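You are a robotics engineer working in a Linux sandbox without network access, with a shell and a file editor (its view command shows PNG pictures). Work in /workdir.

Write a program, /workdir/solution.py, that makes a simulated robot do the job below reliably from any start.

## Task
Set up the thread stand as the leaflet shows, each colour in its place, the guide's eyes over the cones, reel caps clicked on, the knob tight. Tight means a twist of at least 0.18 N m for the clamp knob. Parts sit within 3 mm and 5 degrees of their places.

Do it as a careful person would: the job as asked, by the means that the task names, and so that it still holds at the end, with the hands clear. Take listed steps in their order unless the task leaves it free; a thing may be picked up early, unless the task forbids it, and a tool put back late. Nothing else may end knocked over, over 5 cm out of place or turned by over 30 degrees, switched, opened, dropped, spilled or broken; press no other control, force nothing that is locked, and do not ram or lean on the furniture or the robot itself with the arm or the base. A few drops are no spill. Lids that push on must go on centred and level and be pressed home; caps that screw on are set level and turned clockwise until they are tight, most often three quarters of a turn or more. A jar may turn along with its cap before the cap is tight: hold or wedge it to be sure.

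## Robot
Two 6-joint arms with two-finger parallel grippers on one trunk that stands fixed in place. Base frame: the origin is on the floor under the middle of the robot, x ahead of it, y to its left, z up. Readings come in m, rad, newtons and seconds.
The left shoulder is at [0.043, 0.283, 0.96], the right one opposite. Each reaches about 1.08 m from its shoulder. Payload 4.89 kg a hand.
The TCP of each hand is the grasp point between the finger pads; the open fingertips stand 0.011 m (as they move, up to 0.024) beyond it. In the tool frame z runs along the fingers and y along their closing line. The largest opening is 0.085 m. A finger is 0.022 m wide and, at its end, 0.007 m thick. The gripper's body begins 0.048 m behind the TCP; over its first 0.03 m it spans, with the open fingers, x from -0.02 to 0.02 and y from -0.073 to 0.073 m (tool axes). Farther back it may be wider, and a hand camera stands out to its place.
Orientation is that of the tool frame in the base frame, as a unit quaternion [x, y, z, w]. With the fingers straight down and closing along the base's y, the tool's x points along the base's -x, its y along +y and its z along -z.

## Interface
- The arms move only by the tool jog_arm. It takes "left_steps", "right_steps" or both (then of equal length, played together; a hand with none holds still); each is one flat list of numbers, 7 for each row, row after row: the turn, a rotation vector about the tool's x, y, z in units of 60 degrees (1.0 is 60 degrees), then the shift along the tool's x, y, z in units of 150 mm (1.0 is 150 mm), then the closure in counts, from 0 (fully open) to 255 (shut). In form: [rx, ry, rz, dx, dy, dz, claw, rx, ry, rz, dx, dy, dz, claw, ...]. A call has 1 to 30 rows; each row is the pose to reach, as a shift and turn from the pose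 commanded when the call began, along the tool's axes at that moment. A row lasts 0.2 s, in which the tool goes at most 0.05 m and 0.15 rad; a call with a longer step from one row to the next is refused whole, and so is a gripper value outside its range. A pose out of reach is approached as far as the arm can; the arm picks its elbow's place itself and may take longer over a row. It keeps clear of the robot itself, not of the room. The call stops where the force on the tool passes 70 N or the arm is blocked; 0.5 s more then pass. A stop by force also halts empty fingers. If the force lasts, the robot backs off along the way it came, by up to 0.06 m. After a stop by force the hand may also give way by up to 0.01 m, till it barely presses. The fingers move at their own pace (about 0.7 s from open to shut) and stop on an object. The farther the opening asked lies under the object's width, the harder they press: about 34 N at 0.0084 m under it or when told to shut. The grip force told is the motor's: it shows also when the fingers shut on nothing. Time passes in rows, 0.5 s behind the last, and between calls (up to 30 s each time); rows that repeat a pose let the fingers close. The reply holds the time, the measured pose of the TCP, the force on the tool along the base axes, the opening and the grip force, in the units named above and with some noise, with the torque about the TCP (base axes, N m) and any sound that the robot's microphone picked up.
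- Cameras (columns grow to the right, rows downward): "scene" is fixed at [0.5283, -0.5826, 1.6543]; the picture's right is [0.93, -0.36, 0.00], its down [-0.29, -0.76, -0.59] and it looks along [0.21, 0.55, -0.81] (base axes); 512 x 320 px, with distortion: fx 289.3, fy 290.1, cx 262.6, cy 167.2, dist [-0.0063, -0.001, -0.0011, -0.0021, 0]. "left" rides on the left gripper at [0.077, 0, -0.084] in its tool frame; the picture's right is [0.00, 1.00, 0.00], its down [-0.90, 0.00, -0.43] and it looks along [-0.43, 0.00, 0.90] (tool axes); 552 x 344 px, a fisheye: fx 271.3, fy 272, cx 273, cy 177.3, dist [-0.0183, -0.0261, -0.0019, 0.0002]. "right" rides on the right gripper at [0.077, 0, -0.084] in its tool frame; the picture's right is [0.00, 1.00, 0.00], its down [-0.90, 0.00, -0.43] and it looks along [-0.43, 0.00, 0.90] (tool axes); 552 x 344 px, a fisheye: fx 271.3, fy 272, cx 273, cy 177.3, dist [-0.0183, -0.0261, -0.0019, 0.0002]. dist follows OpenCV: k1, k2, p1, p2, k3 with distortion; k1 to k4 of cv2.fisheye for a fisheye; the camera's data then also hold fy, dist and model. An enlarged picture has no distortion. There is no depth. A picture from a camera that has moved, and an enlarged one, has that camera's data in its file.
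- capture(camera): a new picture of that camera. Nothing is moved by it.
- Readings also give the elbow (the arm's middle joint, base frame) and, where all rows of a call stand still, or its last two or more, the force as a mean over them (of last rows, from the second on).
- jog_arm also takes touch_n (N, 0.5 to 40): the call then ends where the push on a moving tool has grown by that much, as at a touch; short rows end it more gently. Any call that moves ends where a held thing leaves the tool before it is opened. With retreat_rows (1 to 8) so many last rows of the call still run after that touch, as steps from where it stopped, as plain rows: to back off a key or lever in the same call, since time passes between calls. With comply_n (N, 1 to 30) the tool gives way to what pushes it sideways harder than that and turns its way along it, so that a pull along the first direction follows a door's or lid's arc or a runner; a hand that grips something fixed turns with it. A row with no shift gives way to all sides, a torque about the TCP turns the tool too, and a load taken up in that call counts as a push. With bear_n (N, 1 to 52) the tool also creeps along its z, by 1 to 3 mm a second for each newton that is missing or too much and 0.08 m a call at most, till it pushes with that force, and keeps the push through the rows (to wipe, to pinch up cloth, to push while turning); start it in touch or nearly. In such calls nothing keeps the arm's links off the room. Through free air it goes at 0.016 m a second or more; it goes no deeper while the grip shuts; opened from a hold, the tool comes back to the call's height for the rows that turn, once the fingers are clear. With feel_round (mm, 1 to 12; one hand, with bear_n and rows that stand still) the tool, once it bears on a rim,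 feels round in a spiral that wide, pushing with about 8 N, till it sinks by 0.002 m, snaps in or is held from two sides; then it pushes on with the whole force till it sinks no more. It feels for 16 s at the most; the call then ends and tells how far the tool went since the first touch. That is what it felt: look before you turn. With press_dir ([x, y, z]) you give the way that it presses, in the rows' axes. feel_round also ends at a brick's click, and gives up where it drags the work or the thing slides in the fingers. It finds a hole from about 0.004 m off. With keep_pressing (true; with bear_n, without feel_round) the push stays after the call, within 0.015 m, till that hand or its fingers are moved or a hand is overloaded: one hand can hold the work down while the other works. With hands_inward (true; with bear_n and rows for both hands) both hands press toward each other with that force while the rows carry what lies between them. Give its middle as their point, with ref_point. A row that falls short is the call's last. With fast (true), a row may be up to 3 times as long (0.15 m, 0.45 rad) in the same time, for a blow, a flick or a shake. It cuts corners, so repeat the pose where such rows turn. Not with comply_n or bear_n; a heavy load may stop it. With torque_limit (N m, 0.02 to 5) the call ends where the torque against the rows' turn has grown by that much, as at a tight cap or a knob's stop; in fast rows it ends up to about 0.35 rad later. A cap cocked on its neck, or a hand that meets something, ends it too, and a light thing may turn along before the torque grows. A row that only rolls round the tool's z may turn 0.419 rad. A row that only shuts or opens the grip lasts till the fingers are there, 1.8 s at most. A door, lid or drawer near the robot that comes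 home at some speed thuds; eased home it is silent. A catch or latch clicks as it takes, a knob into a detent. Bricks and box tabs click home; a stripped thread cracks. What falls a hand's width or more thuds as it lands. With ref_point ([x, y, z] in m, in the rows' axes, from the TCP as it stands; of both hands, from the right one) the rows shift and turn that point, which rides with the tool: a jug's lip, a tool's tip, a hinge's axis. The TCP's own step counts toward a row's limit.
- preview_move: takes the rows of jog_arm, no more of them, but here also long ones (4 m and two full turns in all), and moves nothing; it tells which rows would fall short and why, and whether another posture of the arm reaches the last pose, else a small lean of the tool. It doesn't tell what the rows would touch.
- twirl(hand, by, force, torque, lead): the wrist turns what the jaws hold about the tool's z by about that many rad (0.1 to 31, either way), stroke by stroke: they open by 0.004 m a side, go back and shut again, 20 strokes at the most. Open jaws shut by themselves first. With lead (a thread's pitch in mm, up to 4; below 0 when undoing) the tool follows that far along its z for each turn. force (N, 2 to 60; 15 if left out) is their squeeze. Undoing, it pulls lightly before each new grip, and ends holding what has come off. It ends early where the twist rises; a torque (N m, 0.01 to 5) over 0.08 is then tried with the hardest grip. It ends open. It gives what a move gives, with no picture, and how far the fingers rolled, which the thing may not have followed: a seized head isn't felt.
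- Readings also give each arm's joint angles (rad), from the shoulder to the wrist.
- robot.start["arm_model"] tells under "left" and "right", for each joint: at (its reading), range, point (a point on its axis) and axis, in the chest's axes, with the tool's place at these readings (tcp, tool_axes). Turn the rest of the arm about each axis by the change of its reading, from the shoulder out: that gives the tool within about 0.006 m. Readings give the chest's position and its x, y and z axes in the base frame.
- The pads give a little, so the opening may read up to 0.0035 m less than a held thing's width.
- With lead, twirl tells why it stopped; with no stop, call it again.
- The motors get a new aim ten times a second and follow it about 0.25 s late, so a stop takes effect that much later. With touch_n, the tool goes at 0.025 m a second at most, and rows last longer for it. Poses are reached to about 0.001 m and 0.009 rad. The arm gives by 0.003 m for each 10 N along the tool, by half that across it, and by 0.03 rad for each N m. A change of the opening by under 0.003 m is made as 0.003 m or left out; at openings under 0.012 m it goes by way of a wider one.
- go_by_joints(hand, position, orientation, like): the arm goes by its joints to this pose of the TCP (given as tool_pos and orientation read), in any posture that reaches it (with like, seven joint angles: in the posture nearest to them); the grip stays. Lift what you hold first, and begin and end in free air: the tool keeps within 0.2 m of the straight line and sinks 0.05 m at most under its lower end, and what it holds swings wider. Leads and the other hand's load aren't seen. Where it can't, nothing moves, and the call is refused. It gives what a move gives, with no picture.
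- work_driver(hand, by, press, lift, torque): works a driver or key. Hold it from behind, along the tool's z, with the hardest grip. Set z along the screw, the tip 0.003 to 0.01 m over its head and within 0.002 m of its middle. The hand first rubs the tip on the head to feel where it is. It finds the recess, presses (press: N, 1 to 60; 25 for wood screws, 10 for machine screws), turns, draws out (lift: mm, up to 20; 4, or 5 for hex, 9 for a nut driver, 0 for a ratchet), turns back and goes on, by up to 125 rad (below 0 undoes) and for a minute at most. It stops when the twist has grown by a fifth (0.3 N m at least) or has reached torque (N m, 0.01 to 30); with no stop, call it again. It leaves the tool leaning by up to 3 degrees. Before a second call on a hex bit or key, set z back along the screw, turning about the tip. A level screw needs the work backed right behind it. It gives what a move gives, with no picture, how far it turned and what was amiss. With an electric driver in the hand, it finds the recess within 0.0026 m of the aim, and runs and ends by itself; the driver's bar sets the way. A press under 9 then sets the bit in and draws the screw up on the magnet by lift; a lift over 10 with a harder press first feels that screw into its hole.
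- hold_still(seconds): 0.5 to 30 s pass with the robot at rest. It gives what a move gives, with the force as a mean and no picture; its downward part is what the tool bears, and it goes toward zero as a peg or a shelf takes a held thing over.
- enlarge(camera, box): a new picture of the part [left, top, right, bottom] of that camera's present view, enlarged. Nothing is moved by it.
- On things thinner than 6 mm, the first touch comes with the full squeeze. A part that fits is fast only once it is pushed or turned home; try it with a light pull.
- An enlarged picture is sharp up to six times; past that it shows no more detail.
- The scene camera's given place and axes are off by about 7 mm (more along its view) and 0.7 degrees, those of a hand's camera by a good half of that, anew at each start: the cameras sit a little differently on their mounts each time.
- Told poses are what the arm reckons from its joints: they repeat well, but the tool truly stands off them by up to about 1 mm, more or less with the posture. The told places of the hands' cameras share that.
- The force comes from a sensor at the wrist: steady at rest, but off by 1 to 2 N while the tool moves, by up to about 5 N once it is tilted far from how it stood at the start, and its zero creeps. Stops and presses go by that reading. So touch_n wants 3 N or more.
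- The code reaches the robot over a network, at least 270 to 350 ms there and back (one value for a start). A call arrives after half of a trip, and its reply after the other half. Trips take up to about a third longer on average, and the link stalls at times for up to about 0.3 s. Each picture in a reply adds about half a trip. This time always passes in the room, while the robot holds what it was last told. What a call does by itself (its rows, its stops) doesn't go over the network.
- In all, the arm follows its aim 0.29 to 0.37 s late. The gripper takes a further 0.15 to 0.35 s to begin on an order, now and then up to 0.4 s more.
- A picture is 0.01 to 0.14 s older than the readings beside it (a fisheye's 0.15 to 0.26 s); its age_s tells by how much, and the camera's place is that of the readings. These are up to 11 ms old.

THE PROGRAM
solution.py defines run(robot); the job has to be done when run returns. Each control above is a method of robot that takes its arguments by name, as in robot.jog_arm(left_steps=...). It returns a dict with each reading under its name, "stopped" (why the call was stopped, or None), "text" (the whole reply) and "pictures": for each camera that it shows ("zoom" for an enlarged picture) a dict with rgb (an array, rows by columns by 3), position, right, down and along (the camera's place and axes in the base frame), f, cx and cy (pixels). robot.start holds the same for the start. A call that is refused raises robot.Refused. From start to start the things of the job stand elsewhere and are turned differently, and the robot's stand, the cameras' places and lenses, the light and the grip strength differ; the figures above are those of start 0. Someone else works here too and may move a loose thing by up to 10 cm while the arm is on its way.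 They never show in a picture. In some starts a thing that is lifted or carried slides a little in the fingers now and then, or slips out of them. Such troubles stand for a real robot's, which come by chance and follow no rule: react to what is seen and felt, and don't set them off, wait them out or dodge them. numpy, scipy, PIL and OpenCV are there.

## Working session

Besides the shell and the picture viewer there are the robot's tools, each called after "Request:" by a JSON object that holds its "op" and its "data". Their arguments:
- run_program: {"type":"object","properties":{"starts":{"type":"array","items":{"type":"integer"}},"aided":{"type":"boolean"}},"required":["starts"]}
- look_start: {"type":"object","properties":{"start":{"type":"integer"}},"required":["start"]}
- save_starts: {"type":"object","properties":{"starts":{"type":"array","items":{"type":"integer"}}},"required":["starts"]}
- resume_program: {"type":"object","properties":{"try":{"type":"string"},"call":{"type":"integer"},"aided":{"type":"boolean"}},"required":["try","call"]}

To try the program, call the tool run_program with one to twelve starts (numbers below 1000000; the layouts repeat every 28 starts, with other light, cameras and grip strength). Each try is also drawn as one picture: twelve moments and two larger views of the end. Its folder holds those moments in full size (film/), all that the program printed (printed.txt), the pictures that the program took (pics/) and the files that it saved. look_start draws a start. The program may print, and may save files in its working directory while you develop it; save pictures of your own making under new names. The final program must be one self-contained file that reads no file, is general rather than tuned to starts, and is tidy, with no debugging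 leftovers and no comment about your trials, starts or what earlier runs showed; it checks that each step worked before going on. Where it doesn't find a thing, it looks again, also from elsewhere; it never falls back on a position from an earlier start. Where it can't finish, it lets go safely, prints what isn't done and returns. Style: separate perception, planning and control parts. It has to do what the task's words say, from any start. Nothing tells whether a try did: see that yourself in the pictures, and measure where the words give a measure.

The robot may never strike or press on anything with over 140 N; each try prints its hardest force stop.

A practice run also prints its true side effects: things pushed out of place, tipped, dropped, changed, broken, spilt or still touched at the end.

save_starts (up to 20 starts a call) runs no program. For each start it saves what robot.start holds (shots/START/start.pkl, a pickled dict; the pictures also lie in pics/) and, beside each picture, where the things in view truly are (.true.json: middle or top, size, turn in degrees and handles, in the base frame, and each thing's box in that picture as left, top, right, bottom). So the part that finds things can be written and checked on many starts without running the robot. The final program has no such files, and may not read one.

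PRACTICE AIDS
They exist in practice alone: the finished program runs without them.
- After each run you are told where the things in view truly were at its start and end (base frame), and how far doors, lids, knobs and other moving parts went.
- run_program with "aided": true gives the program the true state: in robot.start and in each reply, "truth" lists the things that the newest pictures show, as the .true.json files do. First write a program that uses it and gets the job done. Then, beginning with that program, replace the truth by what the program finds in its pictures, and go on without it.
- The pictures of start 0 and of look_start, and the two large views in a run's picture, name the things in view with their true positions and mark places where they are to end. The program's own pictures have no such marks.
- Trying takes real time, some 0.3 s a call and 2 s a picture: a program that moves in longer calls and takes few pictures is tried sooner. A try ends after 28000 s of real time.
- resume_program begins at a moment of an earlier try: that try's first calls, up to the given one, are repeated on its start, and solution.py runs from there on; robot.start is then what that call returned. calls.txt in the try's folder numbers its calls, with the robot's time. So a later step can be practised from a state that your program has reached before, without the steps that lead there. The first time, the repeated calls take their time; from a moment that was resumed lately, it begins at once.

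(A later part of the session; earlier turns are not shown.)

```bash
cd /workdir && cat dev/a_geometry.py
```

```text
"""Sets up the thread stand as its leaflet shows.

The file has five parts: geometry (shapes of the kit and of the hand), perception (pictures to
poses), planning (grasps and paths), control (arm moves and contacts) and the job itself.
Lengths are in metres, angles in radians.
"""
import itertools
from dataclasses import dataclass, replace

import cv2
import numpy as np
from scipy.spatial.transform import Rotation

DEG = np.pi / 180
UP = np.array([0.0, 0.0, 1.0])
HANDS = ("left", "right")
SIDE = {"left": 1, "right": -1}


class Setback(Exception):
    """A step did not work out; it may be tried again."""


class Failure(Exception):
    """The job cannot be finished."""


# ======================================================================================
# Geometry
# ======================================================================================

def turn(vector):
    return Rotation.from_rotvec(vector).as_matrix()


def turn_vector(matrix):
    return Rotation.from_matrix(matrix).as_rotvec()


def yaw_turn(angle):
    c, s = np.cos(angle), np.sin(angle)
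    return np.array([[c, -s, 0.0], [s, c, 0.0], [0.0, 0.0, 1.0]])


def wrap(angle, period=2 * np.pi):
    return (angle + period / 2) % period - period / 2


def unit(vectors):
    return vectors / np.maximum(np.linalg.norm(vectors, axis=-1, keepdims=True), 1e-12)


class Pose:
    """A place and an orientation; the columns of R are the frame's axes."""

    def __init__(self, p=(0, 0, 0), R=None):
        self.p = np.array(p, float)
        self.R = np.eye(3) if R is None else np.array(R, float)

    def __mul__(self, other):
        return Pose(self.p + self.R @ other.p, self.R @ other.R)

    def inverse(self):
        return Pose(-self.R.T @ self.p, self.R.T)

    def apply(self, points):
        return np.asarray(points) @ self.R.T + self.p

    def local(self, points):
        return (np.asarray(points) - self.p) @ self.R

    def shifted(self, shift):
        return Pose(self.p + shift, self.R)

    def raised(self, height):
        return Pose(self.p + height * UP, self.R)

    def nudged(self, change, frame):
        """Shifted by change[:3] along the frame's axes and turned by change[3:] about them."""
        return frame * Pose(change[:3], turn(change[3:])) * frame.inverse() * self

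    @property
    def yaw(self):
        return np.arctan2(self.R[1, 0], self.R[0, 0])

    @property
    def tilt(self):
        return np.arccos(np.clip(self.R[2, 2], -1, 1))


def tool_axes(azimuth, lean):
    """Fingers down, closing across `azimuth` and leaning toward it; the camera is on the other side."""
    return yaw_turn(azimuth) @ turn([0, -lean, 0]) @ np.diag([-1.0, 1.0, -1.0])


def azimuth_of(tool):
    return np.arctan2(-tool.R[0, 1], tool.R[1, 1])


def line(start, end, spacing=0.003):
    """Sample points along a straight edge, with its direction at each."""
    start, end = np.array(start, float), np.array(end, float)
    count = int(np.clip(np.linalg.norm(end - start) / spacing, 3, 24))
    share = (np.arange(count) + 1.0) / (count + 1)
    return start + share[:, None] * (end - start), np.tile(unit(end - start), (count, 1))


def circle(centre, radius):
    """Sample points round a level circle, with its direction at each."""
    count = int(np.clip(radius / 0.0004, 12, 40))
    angle = (np.arange(count) + 0.5) * 2 * np.pi / count
    c, s = np.cos(angle), np.sin(angle)
    return centre + radius * np.c_[c, s, 0 * c], np.c_[-s, c, 0 * c]


def box_distance(excess):
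    """Signed distance from the excesses over a box's half sizes (last axis)."""
    return np.linalg.norm(np.maximum(excess, 0), axis=-1) + np.minimum(excess.max(axis=-1), 0)


class Round:
    """An upright frustum. `seen` names the edges that show: (f)oot, (w)alls, (t)op."""

    def __init__(self, radii, heights, seen="", at=(0, 0), bore=None):
        self.radii = np.broadcast_to(np.array(radii, float), 2)
        self.heights = np.array(heights, float)
        self.seen, self.at, self.bore = seen, np.array(at, float), bore

    def distance(self, points):
        z = points[..., 2]
        radial = np.hypot(points[..., 0] - self.at[0], points[..., 1] - self.at[1])
        radial = radial - np.interp(z, self.heights, self.radii)
        axial = np.maximum(self.heights[0] - z, z - self.heights[1])
        outside = np.hypot(np.maximum(radial, 0), np.maximum(axial, 0))
        return outside + np.minimum(np.maximum(radial, axial), 0)

    def edges(self, eye):
        foot, top = (np.append(self.at, z) for z in self.heights)
        if "f" in self.seen:
            yield circle(foot, self.radii[0])
        if "t" in self.seen:
            yield circle(top, self.radii[1])
        if self.bore:
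            yield circle(top, self.bore)
        slope = np.diff(self.radii)[0] / np.diff(self.heights)[0]
        sight = eye - foot
        cosine = (self.radii[0] + slope * sight[2]) / max(np.hypot(*sight[:2]), 1e-9)
        if "w" in self.seen and abs(cosine) < 0.98:
            for side in (1, -1):
                angle = np.arctan2(sight[1], sight[0]) + side * np.arccos(cosine)
                outward = np.array([np.cos(angle), np.sin(angle), 0])
                yield line(foot + self.radii[0] * outward, top + self.radii[1] * outward)

    def skin(self):
        count = int(np.diff(self.heights)[0] / 0.012) + 2
        rings = [circle(np.append(self.at, z), r)[0][::2] for z, r in
                 zip(np.linspace(*self.heights, count), np.linspace(*self.radii, count))]
        return np.vstack(rings)


class Dome(Round):
    """The upper half of a spheroid; its outline shows."""

    def __init__(self, radius, heights):
        super().__init__((radius, 0.45 * radius), heights)
        self.centre = np.array([0, 0, heights[0]])
        self.axes = np.array([radius, radius, heights[1] - heights[0]])

    def distance(self, points):
        return (np.linalg.norm((points - self.centre) / self.axes, axis=-1) - 1) * self.axes[2]

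    def edges(self, eye):
        sight = (eye - self.centre) / self.axes
        level = unit(np.cross(UP, sight) + [1e-9, 0, 0])
        upward = np.cross(unit(sight), level)
        angle = np.linspace(0, np.pi, 24)[:, None]
        rim = np.sqrt(1 - 1 / (sight @ sight)) * (np.cos(angle) * level + np.sin(angle) * upward)
        yield (self.centre + self.axes * (sight / (sight @ sight) + rim),
               unit(self.axes * (np.cos(angle) * upward - np.sin(angle) * level)))


class Brick:
    """A box, given by its spans. `seen` names the edges that show: (f)oot, (w)alls, (t)op."""

    def __init__(self, x, y, z, seen="", hole=None):
        spans = np.sort(np.array([x, y, z], float), axis=1)
        self.centre, self.half = spans.mean(axis=1), np.diff(spans, axis=1)[:, 0] / 2
        self.seen, self.hole = seen, hole

    def distance(self, points):
        return box_distance(np.abs(points - self.centre) - self.half)

    def corners(self, margin=0.0):
        return self.centre + (self.half + margin) * np.array(list(itertools.product((-1, 1), repeat=3)))

    def edges(self, eye):
        ring = np.array([[1, 1], [-1, 1], [-1, -1], [1, -1]])

        def loop(half, level):
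            return self.centre + np.c_[ring * half, np.full(4, level * self.half[2])]

        foot, top = loop(self.half[:2], -1), loop(self.half[:2], 1)
        loops = [rim for rim, key in ((foot, "f"), (top, "t")) if key in self.seen]
        if self.hole:
            loops.append(loop(np.array(self.hole) / 2, 1))
        for rim in loops:
            for i in range(4):
                yield line(rim[i - 1], rim[i], 0.002)
        if "w" in self.seen:
            for i in range(4):
                yield line(foot[i], top[i])

    def skin(self):
        counts = np.minimum(np.ceil(2 * self.half / 0.007).astype(int) + 1, 22)
        grid = np.array(list(itertools.product(*(np.linspace(-1, 1, n) for n in counts))))
        on_side = np.abs(grid[:, :2]).max(axis=1) > 0.999
        return self.centre + self.half * grid[on_side | (grid[:, 2] > 0.999)]


class Slab(Brick):
    """A plate with round corners and eased edges; only its outline shows."""

    def __init__(self, half_x, half_y, height, corner, ease):
        super().__init__((-half_x, half_x), (-half_y, half_y), (0, height))
        self.corner, self.ease = corner, ease
        inner = self.half[:2] - corner
        rim, outward = [], []
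        for axis, sign in itertools.product((0, 1), (1, -1)):
            normal = sign * np.eye(2)[axis]
            for along in np.linspace(-1, 1, int(np.clip(inner[1 - axis] / 0.004, 3, 28))):
                rim.append(normal * self.half[:2] + along * (inner * np.eye(2)[1 - axis]))
                outward.append(normal)
        if corner > 0.008:
            for angle in np.arange(11.25, 360, 22.5) * DEG:
                normal = np.array([np.cos(angle), np.sin(angle)])
                rim.append(np.sign(normal) * inner + corner * normal)
                outward.append(normal)
        self.rim, self.outward = np.array(rim), np.array(outward)

    def distance(self, points):
        excess = np.abs(points - self.centre) - self.half
        flat = box_distance(excess[..., :2] + self.corner) - self.corner
        return box_distance(np.stack([flat, excess[..., 2]], axis=-1) + self.ease) - self.ease

    def edges(self, eye):
        top = 2 * self.half[2]
        facing = ((eye[:2] - self.rim) * self.outward).sum(axis=1)
        normal = unit(np.c_[np.full(len(facing), eye[2] - top), -facing])
        level = np.where(facing < 0, top - self.ease, self.ease) + self.ease * normal[:, 1]
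        flat = self.rim + self.outward * (self.ease * (normal[:, 0] - 1))[:, None]
        yield np.c_[flat, level], np.c_[-self.outward[:, 1], self.outward[:, 0], 0 * level]


def both(half):
    return (-half, half)


# The kit. Each part's frame lies in the middle of its foot, z up. The base's y points to its socket.
CONE_COLOURS, REEL_COLOURS = ("red", "yellow", "blue"), ("green", "purple")
PLATE_TOP = 0.014
CONE_PINS = [(x, 0.008) for x in (-0.09, 0.0, 0.09)]
REEL_PINS = [(x, -0.052) for x in (-0.1, -0.045)]
CONE_PIN_TOP, REEL_PIN_TOP = 0.084, 0.079
SOCKET, SOCKET_TOP = (0.0, 0.058), 0.0416
RING, RING_TOP = (0.086, -0.05), 0.021
MAST_SHOULDER, TENON_TOP, MAST_LENGTH = 0.180, 0.1922, 0.205
HOLDER_FLANGE, REEL_TOP, GUIDE_TOP = 0.004, 0.055, 0.014
MAST_IN_BLOCK, BLOCK_TOP = 0.006, 0.032
LEAFLET_SIZE, LEAFLET_LEAN = (0.42, 0.3), 30 * DEG

CONE = [Round(0.025, (0, 0.0107)), Round((0.0287, 0.0213), (0.0107, 0.092), "fw"),
        Round((0.0213, 0.018), (0.092, 0.095)), Round(0.0121, (0.095, 0.1107), "fwt")]
REEL = [Round(0.0138, (0, 0.003)), Round(0.01515, (0.003, 0.0035), "f"), Round(0.0138, (0.0062, 0.0515), "fw"),
        Round(0.01525, (0.0515, 0.0543), "ft", bore=0.003)]
SHAPES = {
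    "base": [Slab(0.14, 0.078, PLATE_TOP + 0.001, 0.0207, 0.0038),
             Brick(both(0.014), SOCKET[1] + np.array(both(0.011)), (PLATE_TOP, SOCKET_TOP),
                   hole=(0.0162, 0.0102)),
             Round(0.025, (PLATE_TOP, RING_TOP), at=RING)]
            + [Round(0.0027, (PLATE_TOP, CONE_PIN_TOP - 0.002), "t", at) for at in CONE_PINS]
            + [Round(0.0021, (PLATE_TOP, REEL_PIN_TOP - 0.001), "t", at) for at in REEL_PINS],
    "block": [Slab(0.04, 0.035, BLOCK_TOP, 0.004, 0.002)],
    "mast": [Brick(both(0.008), both(0.005), (0, MAST_SHOULDER - 0.001), "fwt"),
             Brick(both(0.0057), both(0.0035), (MAST_SHOULDER, TENON_TOP), "wt"),
             Round(0.003, (TENON_TOP, MAST_LENGTH - 0.001), "w")],
    "holder": [Round(0.02815, (0, 0.0033), "t"), Round((0.0179, 0.0115), (0.0033, 0.036)),
               Round(0.0109, (0.036, 0.0487), "wt", bore=0.0032)],
    **{f"{colour} cone": CONE for colour in CONE_COLOURS},
    **{f"{colour} reel": REEL for colour in REEL_COLOURS},
    "cap": [Round(0.01406, (0, 0.0008), "t"), Round(0.00725, (0.0008, 0.0146), "t")],
    "cushion": [Round(0.02, (0, 0.02), "f"), Round(0.0194, (0.02, 0.0224), "t"), Dome(0.0193, (0.0224, 0.037))],
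    "guide": [Slab(0.1049, 0.00905, GUIDE_TOP + 0.0004, 0.003, 0.003),
              Brick(both(0.007), both(0.005), (0.013, GUIDE_TOP - 0.0002), hole=(0.0112, 0.0072))]
             + [Brick(x + np.array(both(0.001)), (-0.044, -0.009), (0.006, 0.008)) for x, _ in CONE_PINS]
             + [Round(0.006, (0.0061, 0.0071), "t", (x, -0.05)) for x, _ in CONE_PINS],
    "knob": [Round(0.0084, (0, 0.0133), "fw"), Round(0.014, (0.0133, 0.0232), "fwt")],
    "leaflet": [Brick(both(LEAFLET_SIZE[0] / 2), (0, LEAFLET_SIZE[1]), (-0.003, 0), "t")],
}
SKINS = {kind: np.vstack([solid.skin() for solid in solids]) for kind, solids in SHAPES.items()}
BOUNDS = {kind: Brick(*zip(skin.min(axis=0) - 0.001, skin.max(axis=0) + 0.001))
          for kind, skin in SKINS.items()}


@dataclass(eq=False)
class Thing:
    kind: str
    pose: Pose

    def distance(self, points, within=0.05):
        """Signed distance of points to the thing; exact only up to `within`."""
        local = self.pose.local(points)
        distance = BOUNDS[self.kind].distance(local)
        near = distance < within
        if near.any():
            distance[near] = np.min([s.distance(local[near]) for s in SHAPES[self.kind]], axis=0)
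        return distance

    def edges(self, eye):
        """Points and directions, in the thing's frame, of the edges that may show from `eye`."""
        eye = self.pose.local(eye)
        points, directions = zip(*(e for solid in SHAPES[self.kind] for e in solid.edges(eye)))
        return np.vstack(points), np.vstack(directions)

    def skin(self):
        return self.pose.apply(SKINS[self.kind])

    @property
    def middle(self):
        return self.pose.apply(BOUNDS[self.kind].centre)


# The hand, in the tool frame.
WIDEST = 0.085
PAD_HALF_WIDTH = 0.011
CAMERA_PLACE = np.array([0.077, 0.0, -0.084])


def fingertip(opening):
    """How far the fingertips stand beyond the TCP."""
    return np.interp(opening, [0, 0.028, 0.043, 0.057, 0.07, 0.085],
                     [0.0245, 0.0243, 0.0228, 0.0203, 0.0168, 0.011])


def finger_bricks(opening):
    tip, gap = fingertip(opening), opening / 2
    knuckle = np.interp(opening, [0, 0.03, WIDEST], [0.063, 0.068, 0.076])
    bricks = []
    for side in (1, -1):
        for half_x, y, z in ((PAD_HALF_WIDTH, (gap, gap + 0.007), (tip - 0.007, tip)),
                             (PAD_HALF_WIDTH, (gap, gap + 0.014), (tip - 0.039, tip - 0.007)),
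                             (0.016, (gap + 0.001, gap + 0.032), (tip - 0.058, tip - 0.039)),
                             (0.019, (0.02, (gap + 0.032 + knuckle) / 2 + 0.003), (-0.06, tip - 0.058)),
                             (0.019, (0.03, knuckle), (-0.095, -0.048))):
            bricks.append(Brick(both(half_x), side * np.array(y), z))
    return bricks


# Edges of an open fingertip that stand out against the background; the other finger mirrors them.
FINGER_EDGES = [((-0.0107, 0.0427, -0.022), (-0.0107, 0.0427, 0.003)),
                ((-0.005, 0.0427, 0.0117), (0.006, 0.0427, 0.0117)),
                ((0.0104, 0.0435, 0.0095), (0.0104, 0.0485, 0.0095))]
PALM = Brick(both(0.02), both(0.044), (-0.105, -0.048))
HAND_BODY = [PALM,
             Brick((-0.056, -0.02), both(0.019), (-0.124, -0.084)),
             Brick((0.063, 0.102), both(0.016), (-0.118, -0.078)),
             Brick((0.03, 0.07), both(0.007), (-0.128, -0.1))]
```

```bash
cd /workdir && cat dev/b_perception.py
```

```text
# ======================================================================================
# Perception
# ======================================================================================

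FISHEYE_SIZE = np.array([552, 344])
TABLE_HEIGHT = 0.74
WOOD = np.float32([0.62, 0.472, 0.35])  # the table's colour, which sets the white balance
COLOURS = {  # spans of hue (degrees), saturation and value
    "wood": ((15, 38), (0.28, 0.65), (0.2, 9)), "tan": ((31, 44), (0.28, 0.58), (0.42, 9)),
    "teal": ((160, 200), (0.25, 1), (0.2, 9)), "pink": ((315, 346), (0.26, 1), (0.3, 9)),
    "red": ((347, 372), (0.5, 1), (0.2, 9)), "yellow": ((40, 62), (0.58, 1), (0.3, 9)),
    "blue": ((208, 242), (0.42, 1), (0.2, 9)), "green": ((100, 156), (0.22, 1), (0.12, 9)),
    "purple": ((250, 302), (0.22, 1), (0.12, 9)),
    "white": ((0, 360), (0, 0.2), (0.47, 9)), "black": ((0, 360), (0, 0.27), (0, 0.42)),
}


class View:
    """An enlarged (pinhole) picture from a hand's camera."""

    def __init__(self, picture, tool, opening, mount, load=None):
        axes = np.column_stack([picture[key] for key in ("right", "down", "along")])
        u, _, vt = np.linalg.svd(axes)
        self.told = Pose(picture["position"], u @ vt)
        self.tool, self.opening, self.mount, self.load = tool, opening, mount, load
        self.f, self.centre = picture["f"], np.array([picture["cx"], picture["cy"]])
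        self.rgb = np.asarray(picture["rgb"], np.float32) / 255
        self.size = np.array(self.rgb.shape[1::-1])
        self._slopes, self._colours, self._hand_mask = {}, None, (None, None)

    @property
    def camera(self):
        """Where the camera truly is: the told pose, corrected by the error of its mount."""
        return self.told * Pose(self.mount[:3], turn(self.mount[3:]))

    def project(self, points, camera=None):
        local = (camera or self.camera).local(points)
        return self.f * local[..., :2] / np.maximum(local[..., 2:], 1e-3) + self.centre

    def contains(self, pixels, margin):
        return ((pixels >= margin) & (pixels < self.size - margin)).all(axis=-1)

    def pixel_size(self, point):
        return max(self.camera.local(point)[2], 0.03) / self.f

    def sample(self, image, pixels):
        """Values of an image at pixels (rows by columns by 2); zero outside of it."""
        pixels = np.clip(pixels, -9, 9999).astype(np.float32)
        return cv2.remap(image, pixels[..., 0], pixels[..., 1], cv2.INTER_LINEAR)

    def slopes(self, blur):
        """Colour gradients along the columns and along the rows."""
        if blur not in self._slopes:
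            lab = cv2.cvtColor(self.rgb, cv2.COLOR_RGB2Lab) * np.float32([1, 1.5, 1.5])
            lab = cv2.GaussianBlur(lab, (0, 0), blur)
            self._slopes[blur] = [cv2.Sobel(lab, -1, *order, scale=blur / 8) for order in ((1, 0), (0, 1))]
        return self._slopes[blur]

    def edge_strength(self, pixels, normals, blur):
        """Colour change across an edge; pixels is points by trials by 2, normals points by 2."""
        across = sum(self.sample(slope, pixels) * normals[:, i, None, None].astype(np.float32)
                     for i, slope in enumerate(self.slopes(blur)))
        return np.linalg.norm(across, axis=-1)

    def colour(self, name):
        """1 where the picture shows that colour."""
        if self._colours is None:
            rgb = cv2.GaussianBlur(self.rgb, (0, 0), 0.8)
            hue, saturation, value = cv2.split(cv2.cvtColor(rgb, cv2.COLOR_RGB2HSV))
            wooden = (hue > 10) & (hue < 45) & (saturation > 0.25) & (value > 0.2)
            if wooden.mean() > 0.04:
                rgb = rgb * (WOOD / np.median(rgb[wooden], axis=0))
            self._colours = cv2.split(cv2.cvtColor(rgb, cv2.COLOR_RGB2HSV))
        hue, saturation, value = self._colours
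        hues, saturations, values = COLOURS[name]
        return np.float32(((hue - hues[0]) % 360 <= hues[1] - hues[0])
                          & (saturation >= saturations[0]) & (saturation <= saturations[1])
                          & (value >= values[0]) & (value <= values[1]))

    def blank_out(self, mask, points):
        """Clears the mask where the convex hull of the points shows."""
        points = points[self.camera.local(points)[:, 2] > 0.002]
        if len(points) > 2:
            pixels = np.clip(self.project(points), -20000, 20000)
            cv2.fillConvexPoly(mask, cv2.convexHull(pixels.astype(np.int32)), 0)

    def open_to_view(self):
        """1 where the robot's own hand, and the load that is to be overlooked, are not in the way."""
        key = self.mount.tobytes()
        if self._hand_mask[0] != key:
            margin = 0.0015 if self.mount.any() else 0.007
            mask = np.ones(self.rgb.shape[:2], np.uint8)
            for brick in finger_bricks(self.opening) + [PALM]:
                self.blank_out(mask, self.tool.apply(brick.corners(margin)))
            if self.load:
                self.blank_out(mask, (self.tool * self.load.pose).apply(BOUNDS[self.load.kind].corners(0.005)))
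            self._hand_mask = (key, mask.astype(np.float32))
        return self._hand_mask[1]

    def sees(self, points, things):
        """Which points are in the picture and hidden neither by the hand nor by the things."""
        camera = self.camera
        pixels = self.project(points, camera)
        seen = self.contains(pixels, 5) & (self.sample(self.open_to_view(), pixels[None])[0] > 0.99)
        if seen.any():
            reach = np.r_[np.arange(0.0015, 0.03, 0.0015), np.arange(0.03, 0.26, 0.004)]
            rays = points[seen, None] + reach[:, None] * unit(camera.p - points[seen])[:, None]
            free = np.ones(len(rays), bool)
            for thing in things:
                radius = np.linalg.norm(BOUNDS[thing.kind].half)
                if np.linalg.norm(rays[::3, ::6] - thing.middle, axis=-1).min() < radius + 0.04:
                    free &= thing.distance(rays, within=0.0).min(axis=1) > -0.0004
            seen[seen] = free
        return seen


class EdgeSet:
    """Points on the edges of one body, in its own frame, as one view shows them."""

    def __init__(self, view, points, directions):
        self.view, self.points, self.directions = view, points, directions
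        self.targets = self.normals = self.found = None

    @classmethod
    def of_thing(cls, view, thing, others=()):
        points, directions = thing.edges(view.camera.p)
        seen = view.sees(thing.pose.apply(points), [thing, *others])
        return cls(view, points[seen], directions[seen])

    @classmethod
    def of_fingers(cls, view):
        lines = [line(*(np.array(edge) * [1, side, 1]), 0.0007) for edge in FINGER_EDGES for side in (1, -1)]
        points, directions = (np.vstack(part) for part in zip(*lines))
        seen = view.contains(view.project(view.tool.apply(points)), 16)
        return cls(view, points[seen], directions[seen])

    def __len__(self):
        return len(self.points)

    def projected(self, pose):
        camera = self.view.camera
        pixels = self.view.project(pose.apply(self.points), camera)
        along = unit(self.view.project(pose.apply(self.points + 1e-4 * self.directions), camera) - pixels)
        return pixels, np.c_[along[:, 1], -along[:, 0]]

    def match(self, pose, reach):
        """Finds the edge nearest to each point, within `reach` pixels across it."""
        pixels, normals = self.projected(pose)
        step = 0.5
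        across = np.arange(-reach - step, reach + 1.5 * step, step)
        trials = pixels[:, None] + across[:, None] * normals[:, None]
        along = np.c_[-normals[:, 1], normals[:, 0]][:, None]
        strength = np.mean([self.view.edge_strength(trials + s * along, normals, 1.0)
                            for s in (-1.5, 0, 1.5)], axis=0)
        middle, before, after = strength[:, 1:-1], strength[:, :-2], strength[:, 2:]
        merit = np.where((middle >= before) & (middle > after), np.sqrt(middle), 0)
        best = (merit * np.exp(-0.5 * (across[1:-1] / (0.7 * reach)) ** 2)).argmax(axis=1)
        rows = np.arange(len(best))
        a, b, c = before[rows, best], middle[rows, best], after[rows, best]
        offset = across[best + 1] + step * np.clip(0.5 * (a - c) / np.minimum(a - 2 * b + c, -1e-6), -1, 1)
        self.targets, self.normals = pixels + offset[:, None] * normals, normals
        self.found = np.where(merit[rows, best] > 0, np.clip((b - 0.7) / 1.5, 0, 1), 0)

    def misfit(self, pose):
        return ((self.view.project(pose.apply(self.points)) - self.targets) * self.normals).sum(axis=1)


def least_squares(misfit, weights, start, spread, scale):
    """Robust Gauss-Newton with a prior of the given spread round zero."""
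    x = start.copy()
    free = np.flatnonzero(spread)
    prior = np.diag(spread[free] ** -2.0)
    residual = misfit(x)
    slopes = np.column_stack([(misfit(x + 1e-5 * np.eye(len(x))[i]) - residual) / 1e-5 for i in free])
    for _ in range(6):
        weighted = slopes * (weights / (1 + (residual / scale) ** 2) ** 2)[:, None]
        normal = weighted.T @ slopes + prior
        step = -np.linalg.solve(normal, weighted.T @ residual + prior @ x[free])
        x[free] += step
        residual = residual + slopes @ step
    return x


@dataclass
class Fit:
    """A fitted pose, the share of its edge points that the pictures bear out, and how many were in view."""
    pose: Pose
    support: float = 0.0
    count: int = 0


def coarse_search(edge_sets, pose, frame, reach, yaws):
    """The shift in the frame's xy plane and the turn about its z that put most edge points on edges."""
    pixel = min(e.view.pixel_size(pose.p) for e in edge_sets)
    step = max(1.5 * pixel, reach / 16)
    axis = np.arange(-np.ceil(reach / step), np.ceil(reach / step) + 1) * step
    shifts = np.array([(x, y, 0) for x in axis for y in axis]) @ frame.R.T
    best = (-1.0, pose)
    for yaw in yaws:
        turned = pose.nudged([0, 0, 0, 0, 0, yaw], frame)
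        score = np.zeros(len(shifts))
        for edges in edge_sets:
            view, some = edges.view, slice(None, None, 1 + len(edges) // 130)
            blur = float(np.clip(np.round(0.6 * step / view.pixel_size(pose.p)), 1, 4))
            trials = view.project(turned.apply(edges.points[some])[:, None] + shifts)
            strength = view.edge_strength(trials, edges.projected(turned)[1][some], blur)
            score += (strength / (strength + 2.5)).mean(axis=0) * len(edges)
        score *= 1 - 0.04 * (np.linalg.norm(shifts, axis=1) / reach) ** 2 - 0.04 * (yaw / (max(yaws) or 1)) ** 2
        if score.max() > best[0]:
            best = (score.max(), turned.shifted(shifts[score.argmax()]))
    return best[1]


def fit_pose(thing, views, others, spread, reach=0.0, yaws=(0.0,), frame=None, squash=0.0):
    """Fits a thing's edges to the views.

    `spread` is the prior for its shifts along and turns about the axes of `frame` (0: fixed), by default a
    level one at its foot; `squash` that for the share by which it is narrower along the frame's z.
    With `reach`, a coarse search over that far and over `yaws` comes first.
    """
    def edges_at(pose):
        trial = Thing(thing.kind, pose)
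        sets = [EdgeSet.of_thing(view, trial, [t for t in others if t is not thing]) for view in views]
        return [edges for edges in sets if len(edges) >= 6]

    start, spread, frame = thing.pose, np.append(spread, squash), frame or Pose(thing.pose.p)
    edge_sets = edges_at(start)
    if reach and edge_sets:
        start = coarse_search(edge_sets, start, frame, reach, yaws)
        edge_sets = edges_at(start)
    if not edge_sets:
        return Fit(start)
    change, across = np.zeros(7), frame.R[:, 2] @ start.R

    def shown(x):
        return start.nudged(x[:6], frame) * Pose(R=np.eye(3) - x[6] * np.outer(across, across))

    def misfit(x):
        return np.concatenate([edges.misfit(shown(x)) for edges in edge_sets])

    for pixels in (7, 4, 3, 2.5):
        for edges in edge_sets:
            edges.match(shown(change), pixels)
        found = np.concatenate([edges.found for edges in edge_sets])
        change = least_squares(misfit, found, change, spread, 0.6 * pixels)
    return Fit(start.nudged(change[:6], frame), (found * (np.abs(misfit(change)) < 1.5)).mean(), len(found))


def base_in_view(base, view, others=()):
    """Where one view alone puts the base, even if the camera's mount is not known yet."""
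    return fit_pose(base, [view], others, [0.01] * 5 + [0.03], 0.022, np.arange(-2, 3) * 1.5 * DEG)


def calibrate(base, views, mounts, others=()):
    """Fits the base's pose and the errors of the cameras' mounts together; gives the support.

    The base, seen from afar, tells how each camera is turned; the open fingertips tell where it sits.
    """
    start = base.pose
    spread = np.r_[0.02, 0.02, 0.0006, 0, 0, 0.1, np.tile([0.005] * 3 + [0.007] * 3, len(mounts))]
    x = np.concatenate([np.zeros(6), *mounts])

    def misfit(values):
        for i, mount in enumerate(mounts):
            mount[:] = values[6 + 6 * i:12 + 6 * i]
        base.pose = start.nudged(values[:6], Pose(start.p))
        return np.concatenate([edges.misfit(base.pose) for edges in outlines]
                              + [edges.misfit(edges.view.tool) for edges in fingers])

    def adjust(scale):
        found = np.concatenate([edges.found for edges in outlines + fingers])
        values = least_squares(misfit, found, x, spread, scale)
        return values, (found * (np.abs(misfit(values)) < 1.5)).mean()

    outlines, fingers = [], []
    for view in views:
        fit = base_in_view(base, view)
        edges = EdgeSet.of_thing(view, Thing("base", fit.pose), others)
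        if fit.support > 0.4 and len(edges) > 30:
            edges.match(fit.pose, 2.5)
            outlines.append(edges)
    if len(outlines) < 2:
        return 0.0
    for scale in (30, 10, 3):
        x, support = adjust(scale)
    outlines = [edges for edges in (EdgeSet.of_thing(view, base, others) for view in views) if len(edges) > 30]
    for pixels in (24, 12, 6, 3, 2):
        fingers = [EdgeSet.of_fingers(view) for view in views]
        for edges in fingers:
            edges.match(edges.view.tool, pixels)
        for edges in outlines:
            edges.match(base.pose, min(pixels, 4))
        x, support = adjust(0.6 * pixels)
    return support


# How each kind shows from above: its colour, the height and the half sizes of that patch.
PATCHES = {
    "base": ("teal", PLATE_TOP, (0.14, 0.078)), "leaflet": ("white", 0.0, (0.21, 0.025)),
    "block": ("tan", 0.028, (0.04, 0.035)), "guide": ("white", 0.012, (0.105, 0.01)),
    "holder": ("white", 0.004, 0.028), "cushion": ("pink", 0.027, 0.018),
    "cap": ("black", 0.004, 0.014), "knob": ("black", 0.018, 0.014),
    **{f"{colour} cone": (colour, 0.04, 0.026) for colour in CONE_COLOURS},
    **{f"{colour} reel": (colour, 0.015, 0.012) for colour in REEL_COLOURS},
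}
CELL = 0.004
GRID = np.stack(np.meshgrid(np.arange(0.35, 1.4, CELL), np.arange(-0.85, 0.85, CELL), indexing="ij"), axis=-1)
LYING_FLAT = [0.01, 0.01, 0.0007, 0, 0, 0.1]


def map_of(colour, height, views):
    """The table seen from above: in what share of the views a cell, at that height, has the colour."""
    cells = np.dstack([GRID, np.full(GRID.shape[:2], TABLE_HEIGHT + height)])
    votes = voters = 0
    for view in views:
        pixels = view.project(cells)
        votes = votes + view.sample(view.colour(colour) * view.open_to_view(), pixels)
        voters = voters + view.sample(view.open_to_view(), pixels)
    return votes / np.maximum(voters, 1)


def table_top(views):
    """1 in the cells of the table's top."""
    wooden = cv2.morphologyEx(np.uint8(map_of("wood", 0, views) > 0.45), cv2.MORPH_OPEN, np.ones((5, 5)))
    top = np.zeros(wooden.shape, np.float32)
    if wooden.any():
        cv2.fillConvexPoly(top, cv2.convexHull(cv2.findNonZero(wooden)), 1)
    return top


def patch_kernel(half, yaw, border=0.012):
    """Rewards the colour within the patch and, less so, its absence round it."""
    cells = int((np.linalg.norm(half) + 1.5 * border) / CELL) + 1
    axis = np.arange(-cells, cells + 1) * CELL
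    points = np.stack(np.meshgrid(axis, axis, indexing="ij"), axis=-1) @ yaw_turn(yaw)[:2, :2]
    outside = box_distance(np.abs(points) - half) if np.ndim(half) else np.linalg.norm(points, axis=-1) - half
    patch, round_it = outside < 0, (outside > 0.002) & (outside < border)
    return np.float32(patch / patch.sum() - 0.6 * round_it / round_it.sum())


def candidates(kind, views, region, count):
    """Rough poses at which the kind's patch of colour shows, best first, with their scores."""
    colour, height, half = PATCHES[kind]
    shown = map_of(colour, height, views) * region
    yaws = np.arange(-180, 0, 4) * DEG if np.ndim(half) else [0.0]
    scores = np.array([cv2.filter2D(shown, -1, patch_kernel(half, yaw), borderType=cv2.BORDER_CONSTANT)
                       for yaw in yaws])
    best = scores.max(axis=0)
    for _ in range(count):
        cell = np.unravel_index(best.argmax(), best.shape)
        if best[cell] < 0.15:
            return
        pose = Pose([*GRID[cell], TABLE_HEIGHT], yaw_turn(yaws[scores[:, cell[0], cell[1]].argmax()]))
        if kind == "leaflet":
            pose = pose * Pose([0, -half[1], 0.002], turn([np.pi / 2 - LEAFLET_LEAN, 0, 0]))
        yield pose, float(best[cell])
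        best[np.linalg.norm(GRID - GRID[cell], axis=-1) < max(np.min(half), 0.022)] = 0


def settle(kind, pose, views, others, reach=0.012):
    """Fits a thing that stands on the table near a rough pose, trying each way round."""
    if not np.ndim(PATCHES[kind][2]):
        return fit_pose(Thing(kind, pose), views, others, LYING_FLAT[:5] + [0], reach)
    ways = {"base": (0, 180), "guide": (0, 180), "block": (0, 90)}.get(kind, (0,))
    sweep = np.linspace(-1, 1, 7) * (15 if kind == "block" else 4.5) * DEG
    fits = [fit_pose(Thing(kind, Pose(pose.p, yaw_turn(way * DEG) @ pose.R)), views, others, LYING_FLAT,
                     reach, sweep) for way in ways]
    return max(fits, key=lambda fit: fit.support)


EXPECTED = {"leaflet": 1, "base": 1, "block": 1, "mast": 1, "guide": 1, "red cone": 1, "yellow cone": 1,
            "blue cone": 1, "green reel": 1, "purple reel": 1, "holder": 3, "cushion": 1, "knob": 1, "cap": 2}
HOST_SPREADS = {"base": [0.001, 0.001, 0.0007, 0, 0, 0.004], "mast": [0.0007, 0.0007, 0.0005, 0.012, 0.012, 0.02],
                "guide": [0.002, 0.002, 0.001, 0.01, 0.01, 0.03]}


def least_support(kind):
    """What a fit needs to be believed; wooden things stand out little from the table."""
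    return {"block": 0.42, "cushion": 0.5, "mast": 0.5}.get(kind, 0.6)


def overlaps(thing, others):
    return any(other.distance(thing.skin()).min() < -0.004 or thing.distance(other.skin()).min() < -0.004
               for other in others if np.linalg.norm(other.pose.p - thing.pose.p) < 0.3)


def find(kind, count, views, known, region):
    """Up to `count` things of that kind on the table, apart from the known things."""
    ranked = []
    for pose, score in candidates(kind, views, region, 12 if kind == "leaflet" else count + 3):
        fit = settle(kind, pose, views, known, 0.03 if kind == "leaflet" else 0.012)
        if fit.support > least_support(kind) and score > 0.25:
            ranked.append((fit.support + 0.5 * score, Thing(kind, fit.pose)))
    found = []
    for _, thing in sorted(ranked, key=lambda pair: -pair[0]):
        if len(found) < count and not overlaps(thing, known + found):
            found.append(thing)
    return found


def find_base(views, region, former=None, mounted=()):
    """The base, whichever way round; what was mounted on the former one has moved along with it."""
    ranked = []
    for (pose, _), way in itertools.product(candidates("base", views, region, 1), (0, np.pi)):
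        base = Thing("base", Pose(pose.p, yaw_turn(way) @ pose.R))
        riders = [Thing(thing.kind, base.pose * former.pose.inverse() * thing.pose) for thing in mounted]
        fits = [base_in_view(base, view, riders) for view in views]
        if former:
            base.pose = max(fits, key=lambda fit: fit.support * fit.count).pose
            base.pose = Pose([*base.pose.p[:2], former.pose.p[2]], yaw_turn(base.pose.yaw))
        ranked.append((sum(fit.support for fit in fits), way, base))
    return max(ranked)[2] if ranked else None


def locate_mast(pose, views, others):
    """The mast that stands near a pose; its edges tell which way round it is."""
    fits = [fit_pose(Thing("mast", pose * Pose(R=yaw_turn(way))), views, others,
                     [0.003, 0.003, 0.001, 0.005, 0.005, 0.03], 0.006) for way in (0, np.pi / 2)]
    return fits[1] if fits[1].support > fits[0].support + 0.08 else fits[0]


def locate_loose(thing, views, others):
    """Fits a thing again that should still be where it was."""
    others = [other for other in others if other is not thing]
    if thing.kind == "mast" and thing.pose.tilt < 0.3:
        return locate_mast(thing.pose, views, others)
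    turns = thing.kind in ("base", "block", "guide", "leaflet") or thing.pose.tilt > 0.3
    return fit_pose(thing, views, others, LYING_FLAT[:5] + [0.05 * turns], 0.008)


def locate_held(held, view, others, height_known=False):
    """Fits the thing between the fingers; it may have slid along the pads and swung about their line."""
    pads = Pose(view.tool.apply([0, 0, 0.015]), yaw_turn(azimuth_of(view.tool)) @ turn([np.pi / 2, 0, 0]))
    thing = Thing(held.kind, view.tool * held.pose)
    squash = 0.0 if held.kind in ("mast", "guide") else 0.03
    firm = fit_pose(thing, [view], others, [0.0007, 0.0005, 0.0005, 0.006, 0.006, 0.008], frame=pads, squash=squash)
    change = thing.pose.inverse() * firm.pose
    if firm.support > 0.75 and np.linalg.norm(change.p) < 0.002 and change.tilt < 1.2 * DEG:
        return firm
    spread = [0.002, 0.0005 if height_known else 0.003, 0.0005, 0.008, 0.008, 0.05]
    near = fit_pose(thing, [view], others, spread, frame=pads, squash=squash)
    far = fit_pose(thing, [view], others, spread, 0.012, np.arange(-8, 9) * 2 * DEG, pads, squash)
    return max((firm.support + 0.07, 2, firm), (near.support + 0.04, 1, near), (far.support, 0, far))[2]


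def slide_along_sight(pose, tool, height):
    """A pose moved along the camera's line of sight, where a picture tells least, till it is that much higher."""
    sight = pose.p - tool.apply(CAMERA_PLACE)
    return pose.shifted(sight * np.sign(height) * max(abs(height) - 0.001, 0) / sight[2])


def locate_seated(thing, rise, view, others):
    """Fits a part that should be on its seat, but may be stuck up to `rise` over it."""
    spread = [0.0008, 0.0008, 0.003, 0.02, 0.02, 0.03 * (thing.kind in HOST_SPREADS)]
    best = fit_pose(thing, [view], others, spread)
    if best.support < 0.8:
        for height in np.arange(0.002, rise + 0.004, 0.004):
            fit = fit_pose(Thing(thing.kind, thing.pose.raised(height)), [view], others, spread, 0.002)
            best = fit if fit.support > best.support + 0.05 else best
    return best


def strangers(view, things, place, top, radius=0.13):
    """The area of the largest coloured patch on the table near a place that no known thing accounts for."""
    unexplained = np.uint8(view.open_to_view())
    for thing in things:
        for solid in SHAPES[thing.kind]:
            view.blank_out(unexplained, thing.pose.apply(solid.skin()))
    margin = int(0.008 / view.pixel_size(place))
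    unexplained = cv2.erode(unexplained, np.ones((2 * margin + 1, 2 * margin + 1)))
    coloured = np.max([view.colour(name) for name in COLOURS if name not in ("wood", "tan", "black")], axis=0)
    cells = view.project(np.dstack([GRID, np.full(top.shape, TABLE_HEIGHT)]))
    near = (np.linalg.norm(GRID - place[:2], axis=-1) < radius) * cv2.erode(top, np.ones((9, 9)))
    patches = np.uint8(view.sample(coloured * unexplained, cells) * near > 0.5)
    count, _, sizes, _ = cv2.connectedComponentsWithStats(patches)
    return sizes[1:, cv2.CC_STAT_AREA].max() * CELL ** 2 if count > 1 else 0.0


# Where the leaflet's drawings show the cones and the reels, pin by pin, and how large a spot is read.
CONE_DRAWINGS = [([(0.133, 0.222), (0.152, 0.219), (0.170, 0.216)], (0.004, 0.010)),
                 ([(-0.047, 0.046), (-0.024, 0.042), (-0.002, 0.038)], (0.004, 0.009)),
                 ([(0.086, 0.050), (0.126, 0.050), (0.165, 0.050)], (0.011, 0.011))]
REEL_DRAWINGS = [([(-0.161, 0.136), (-0.140, 0.134)], (0.006, 0.008))]


def read_colours(leaflet, views, colours, drawings):
    """The colours in the order of their pins, or None if the pictures leave doubt."""
    spot = np.stack(np.meshgrid(np.linspace(-1, 1, 9), np.linspace(-1, 1, 9), [0.0]), axis=-1)[:, :, 0]
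    shares = np.zeros((len(colours), len(colours)))
    for view, (places, half) in itertools.product(views, drawings):
        for pin, place in enumerate(places):
            pixels = view.project(leaflet.pose.apply(spot * (*half, 0) + (*place, 0)))
            for i, colour in enumerate(colours):
                shares[pin, i] += view.sample(view.colour(colour) * view.open_to_view(), pixels).mean()
    orders = sorted((-shares[range(len(colours)), order].sum(), order)
                    for order in itertools.permutations(range(len(colours))))
    note("leaflet", shares.round(2).tolist())  # DEV
    return [colours[i] for i in orders[0][1]] if orders[1][0] - orders[0][0] > 0.3 else None
```

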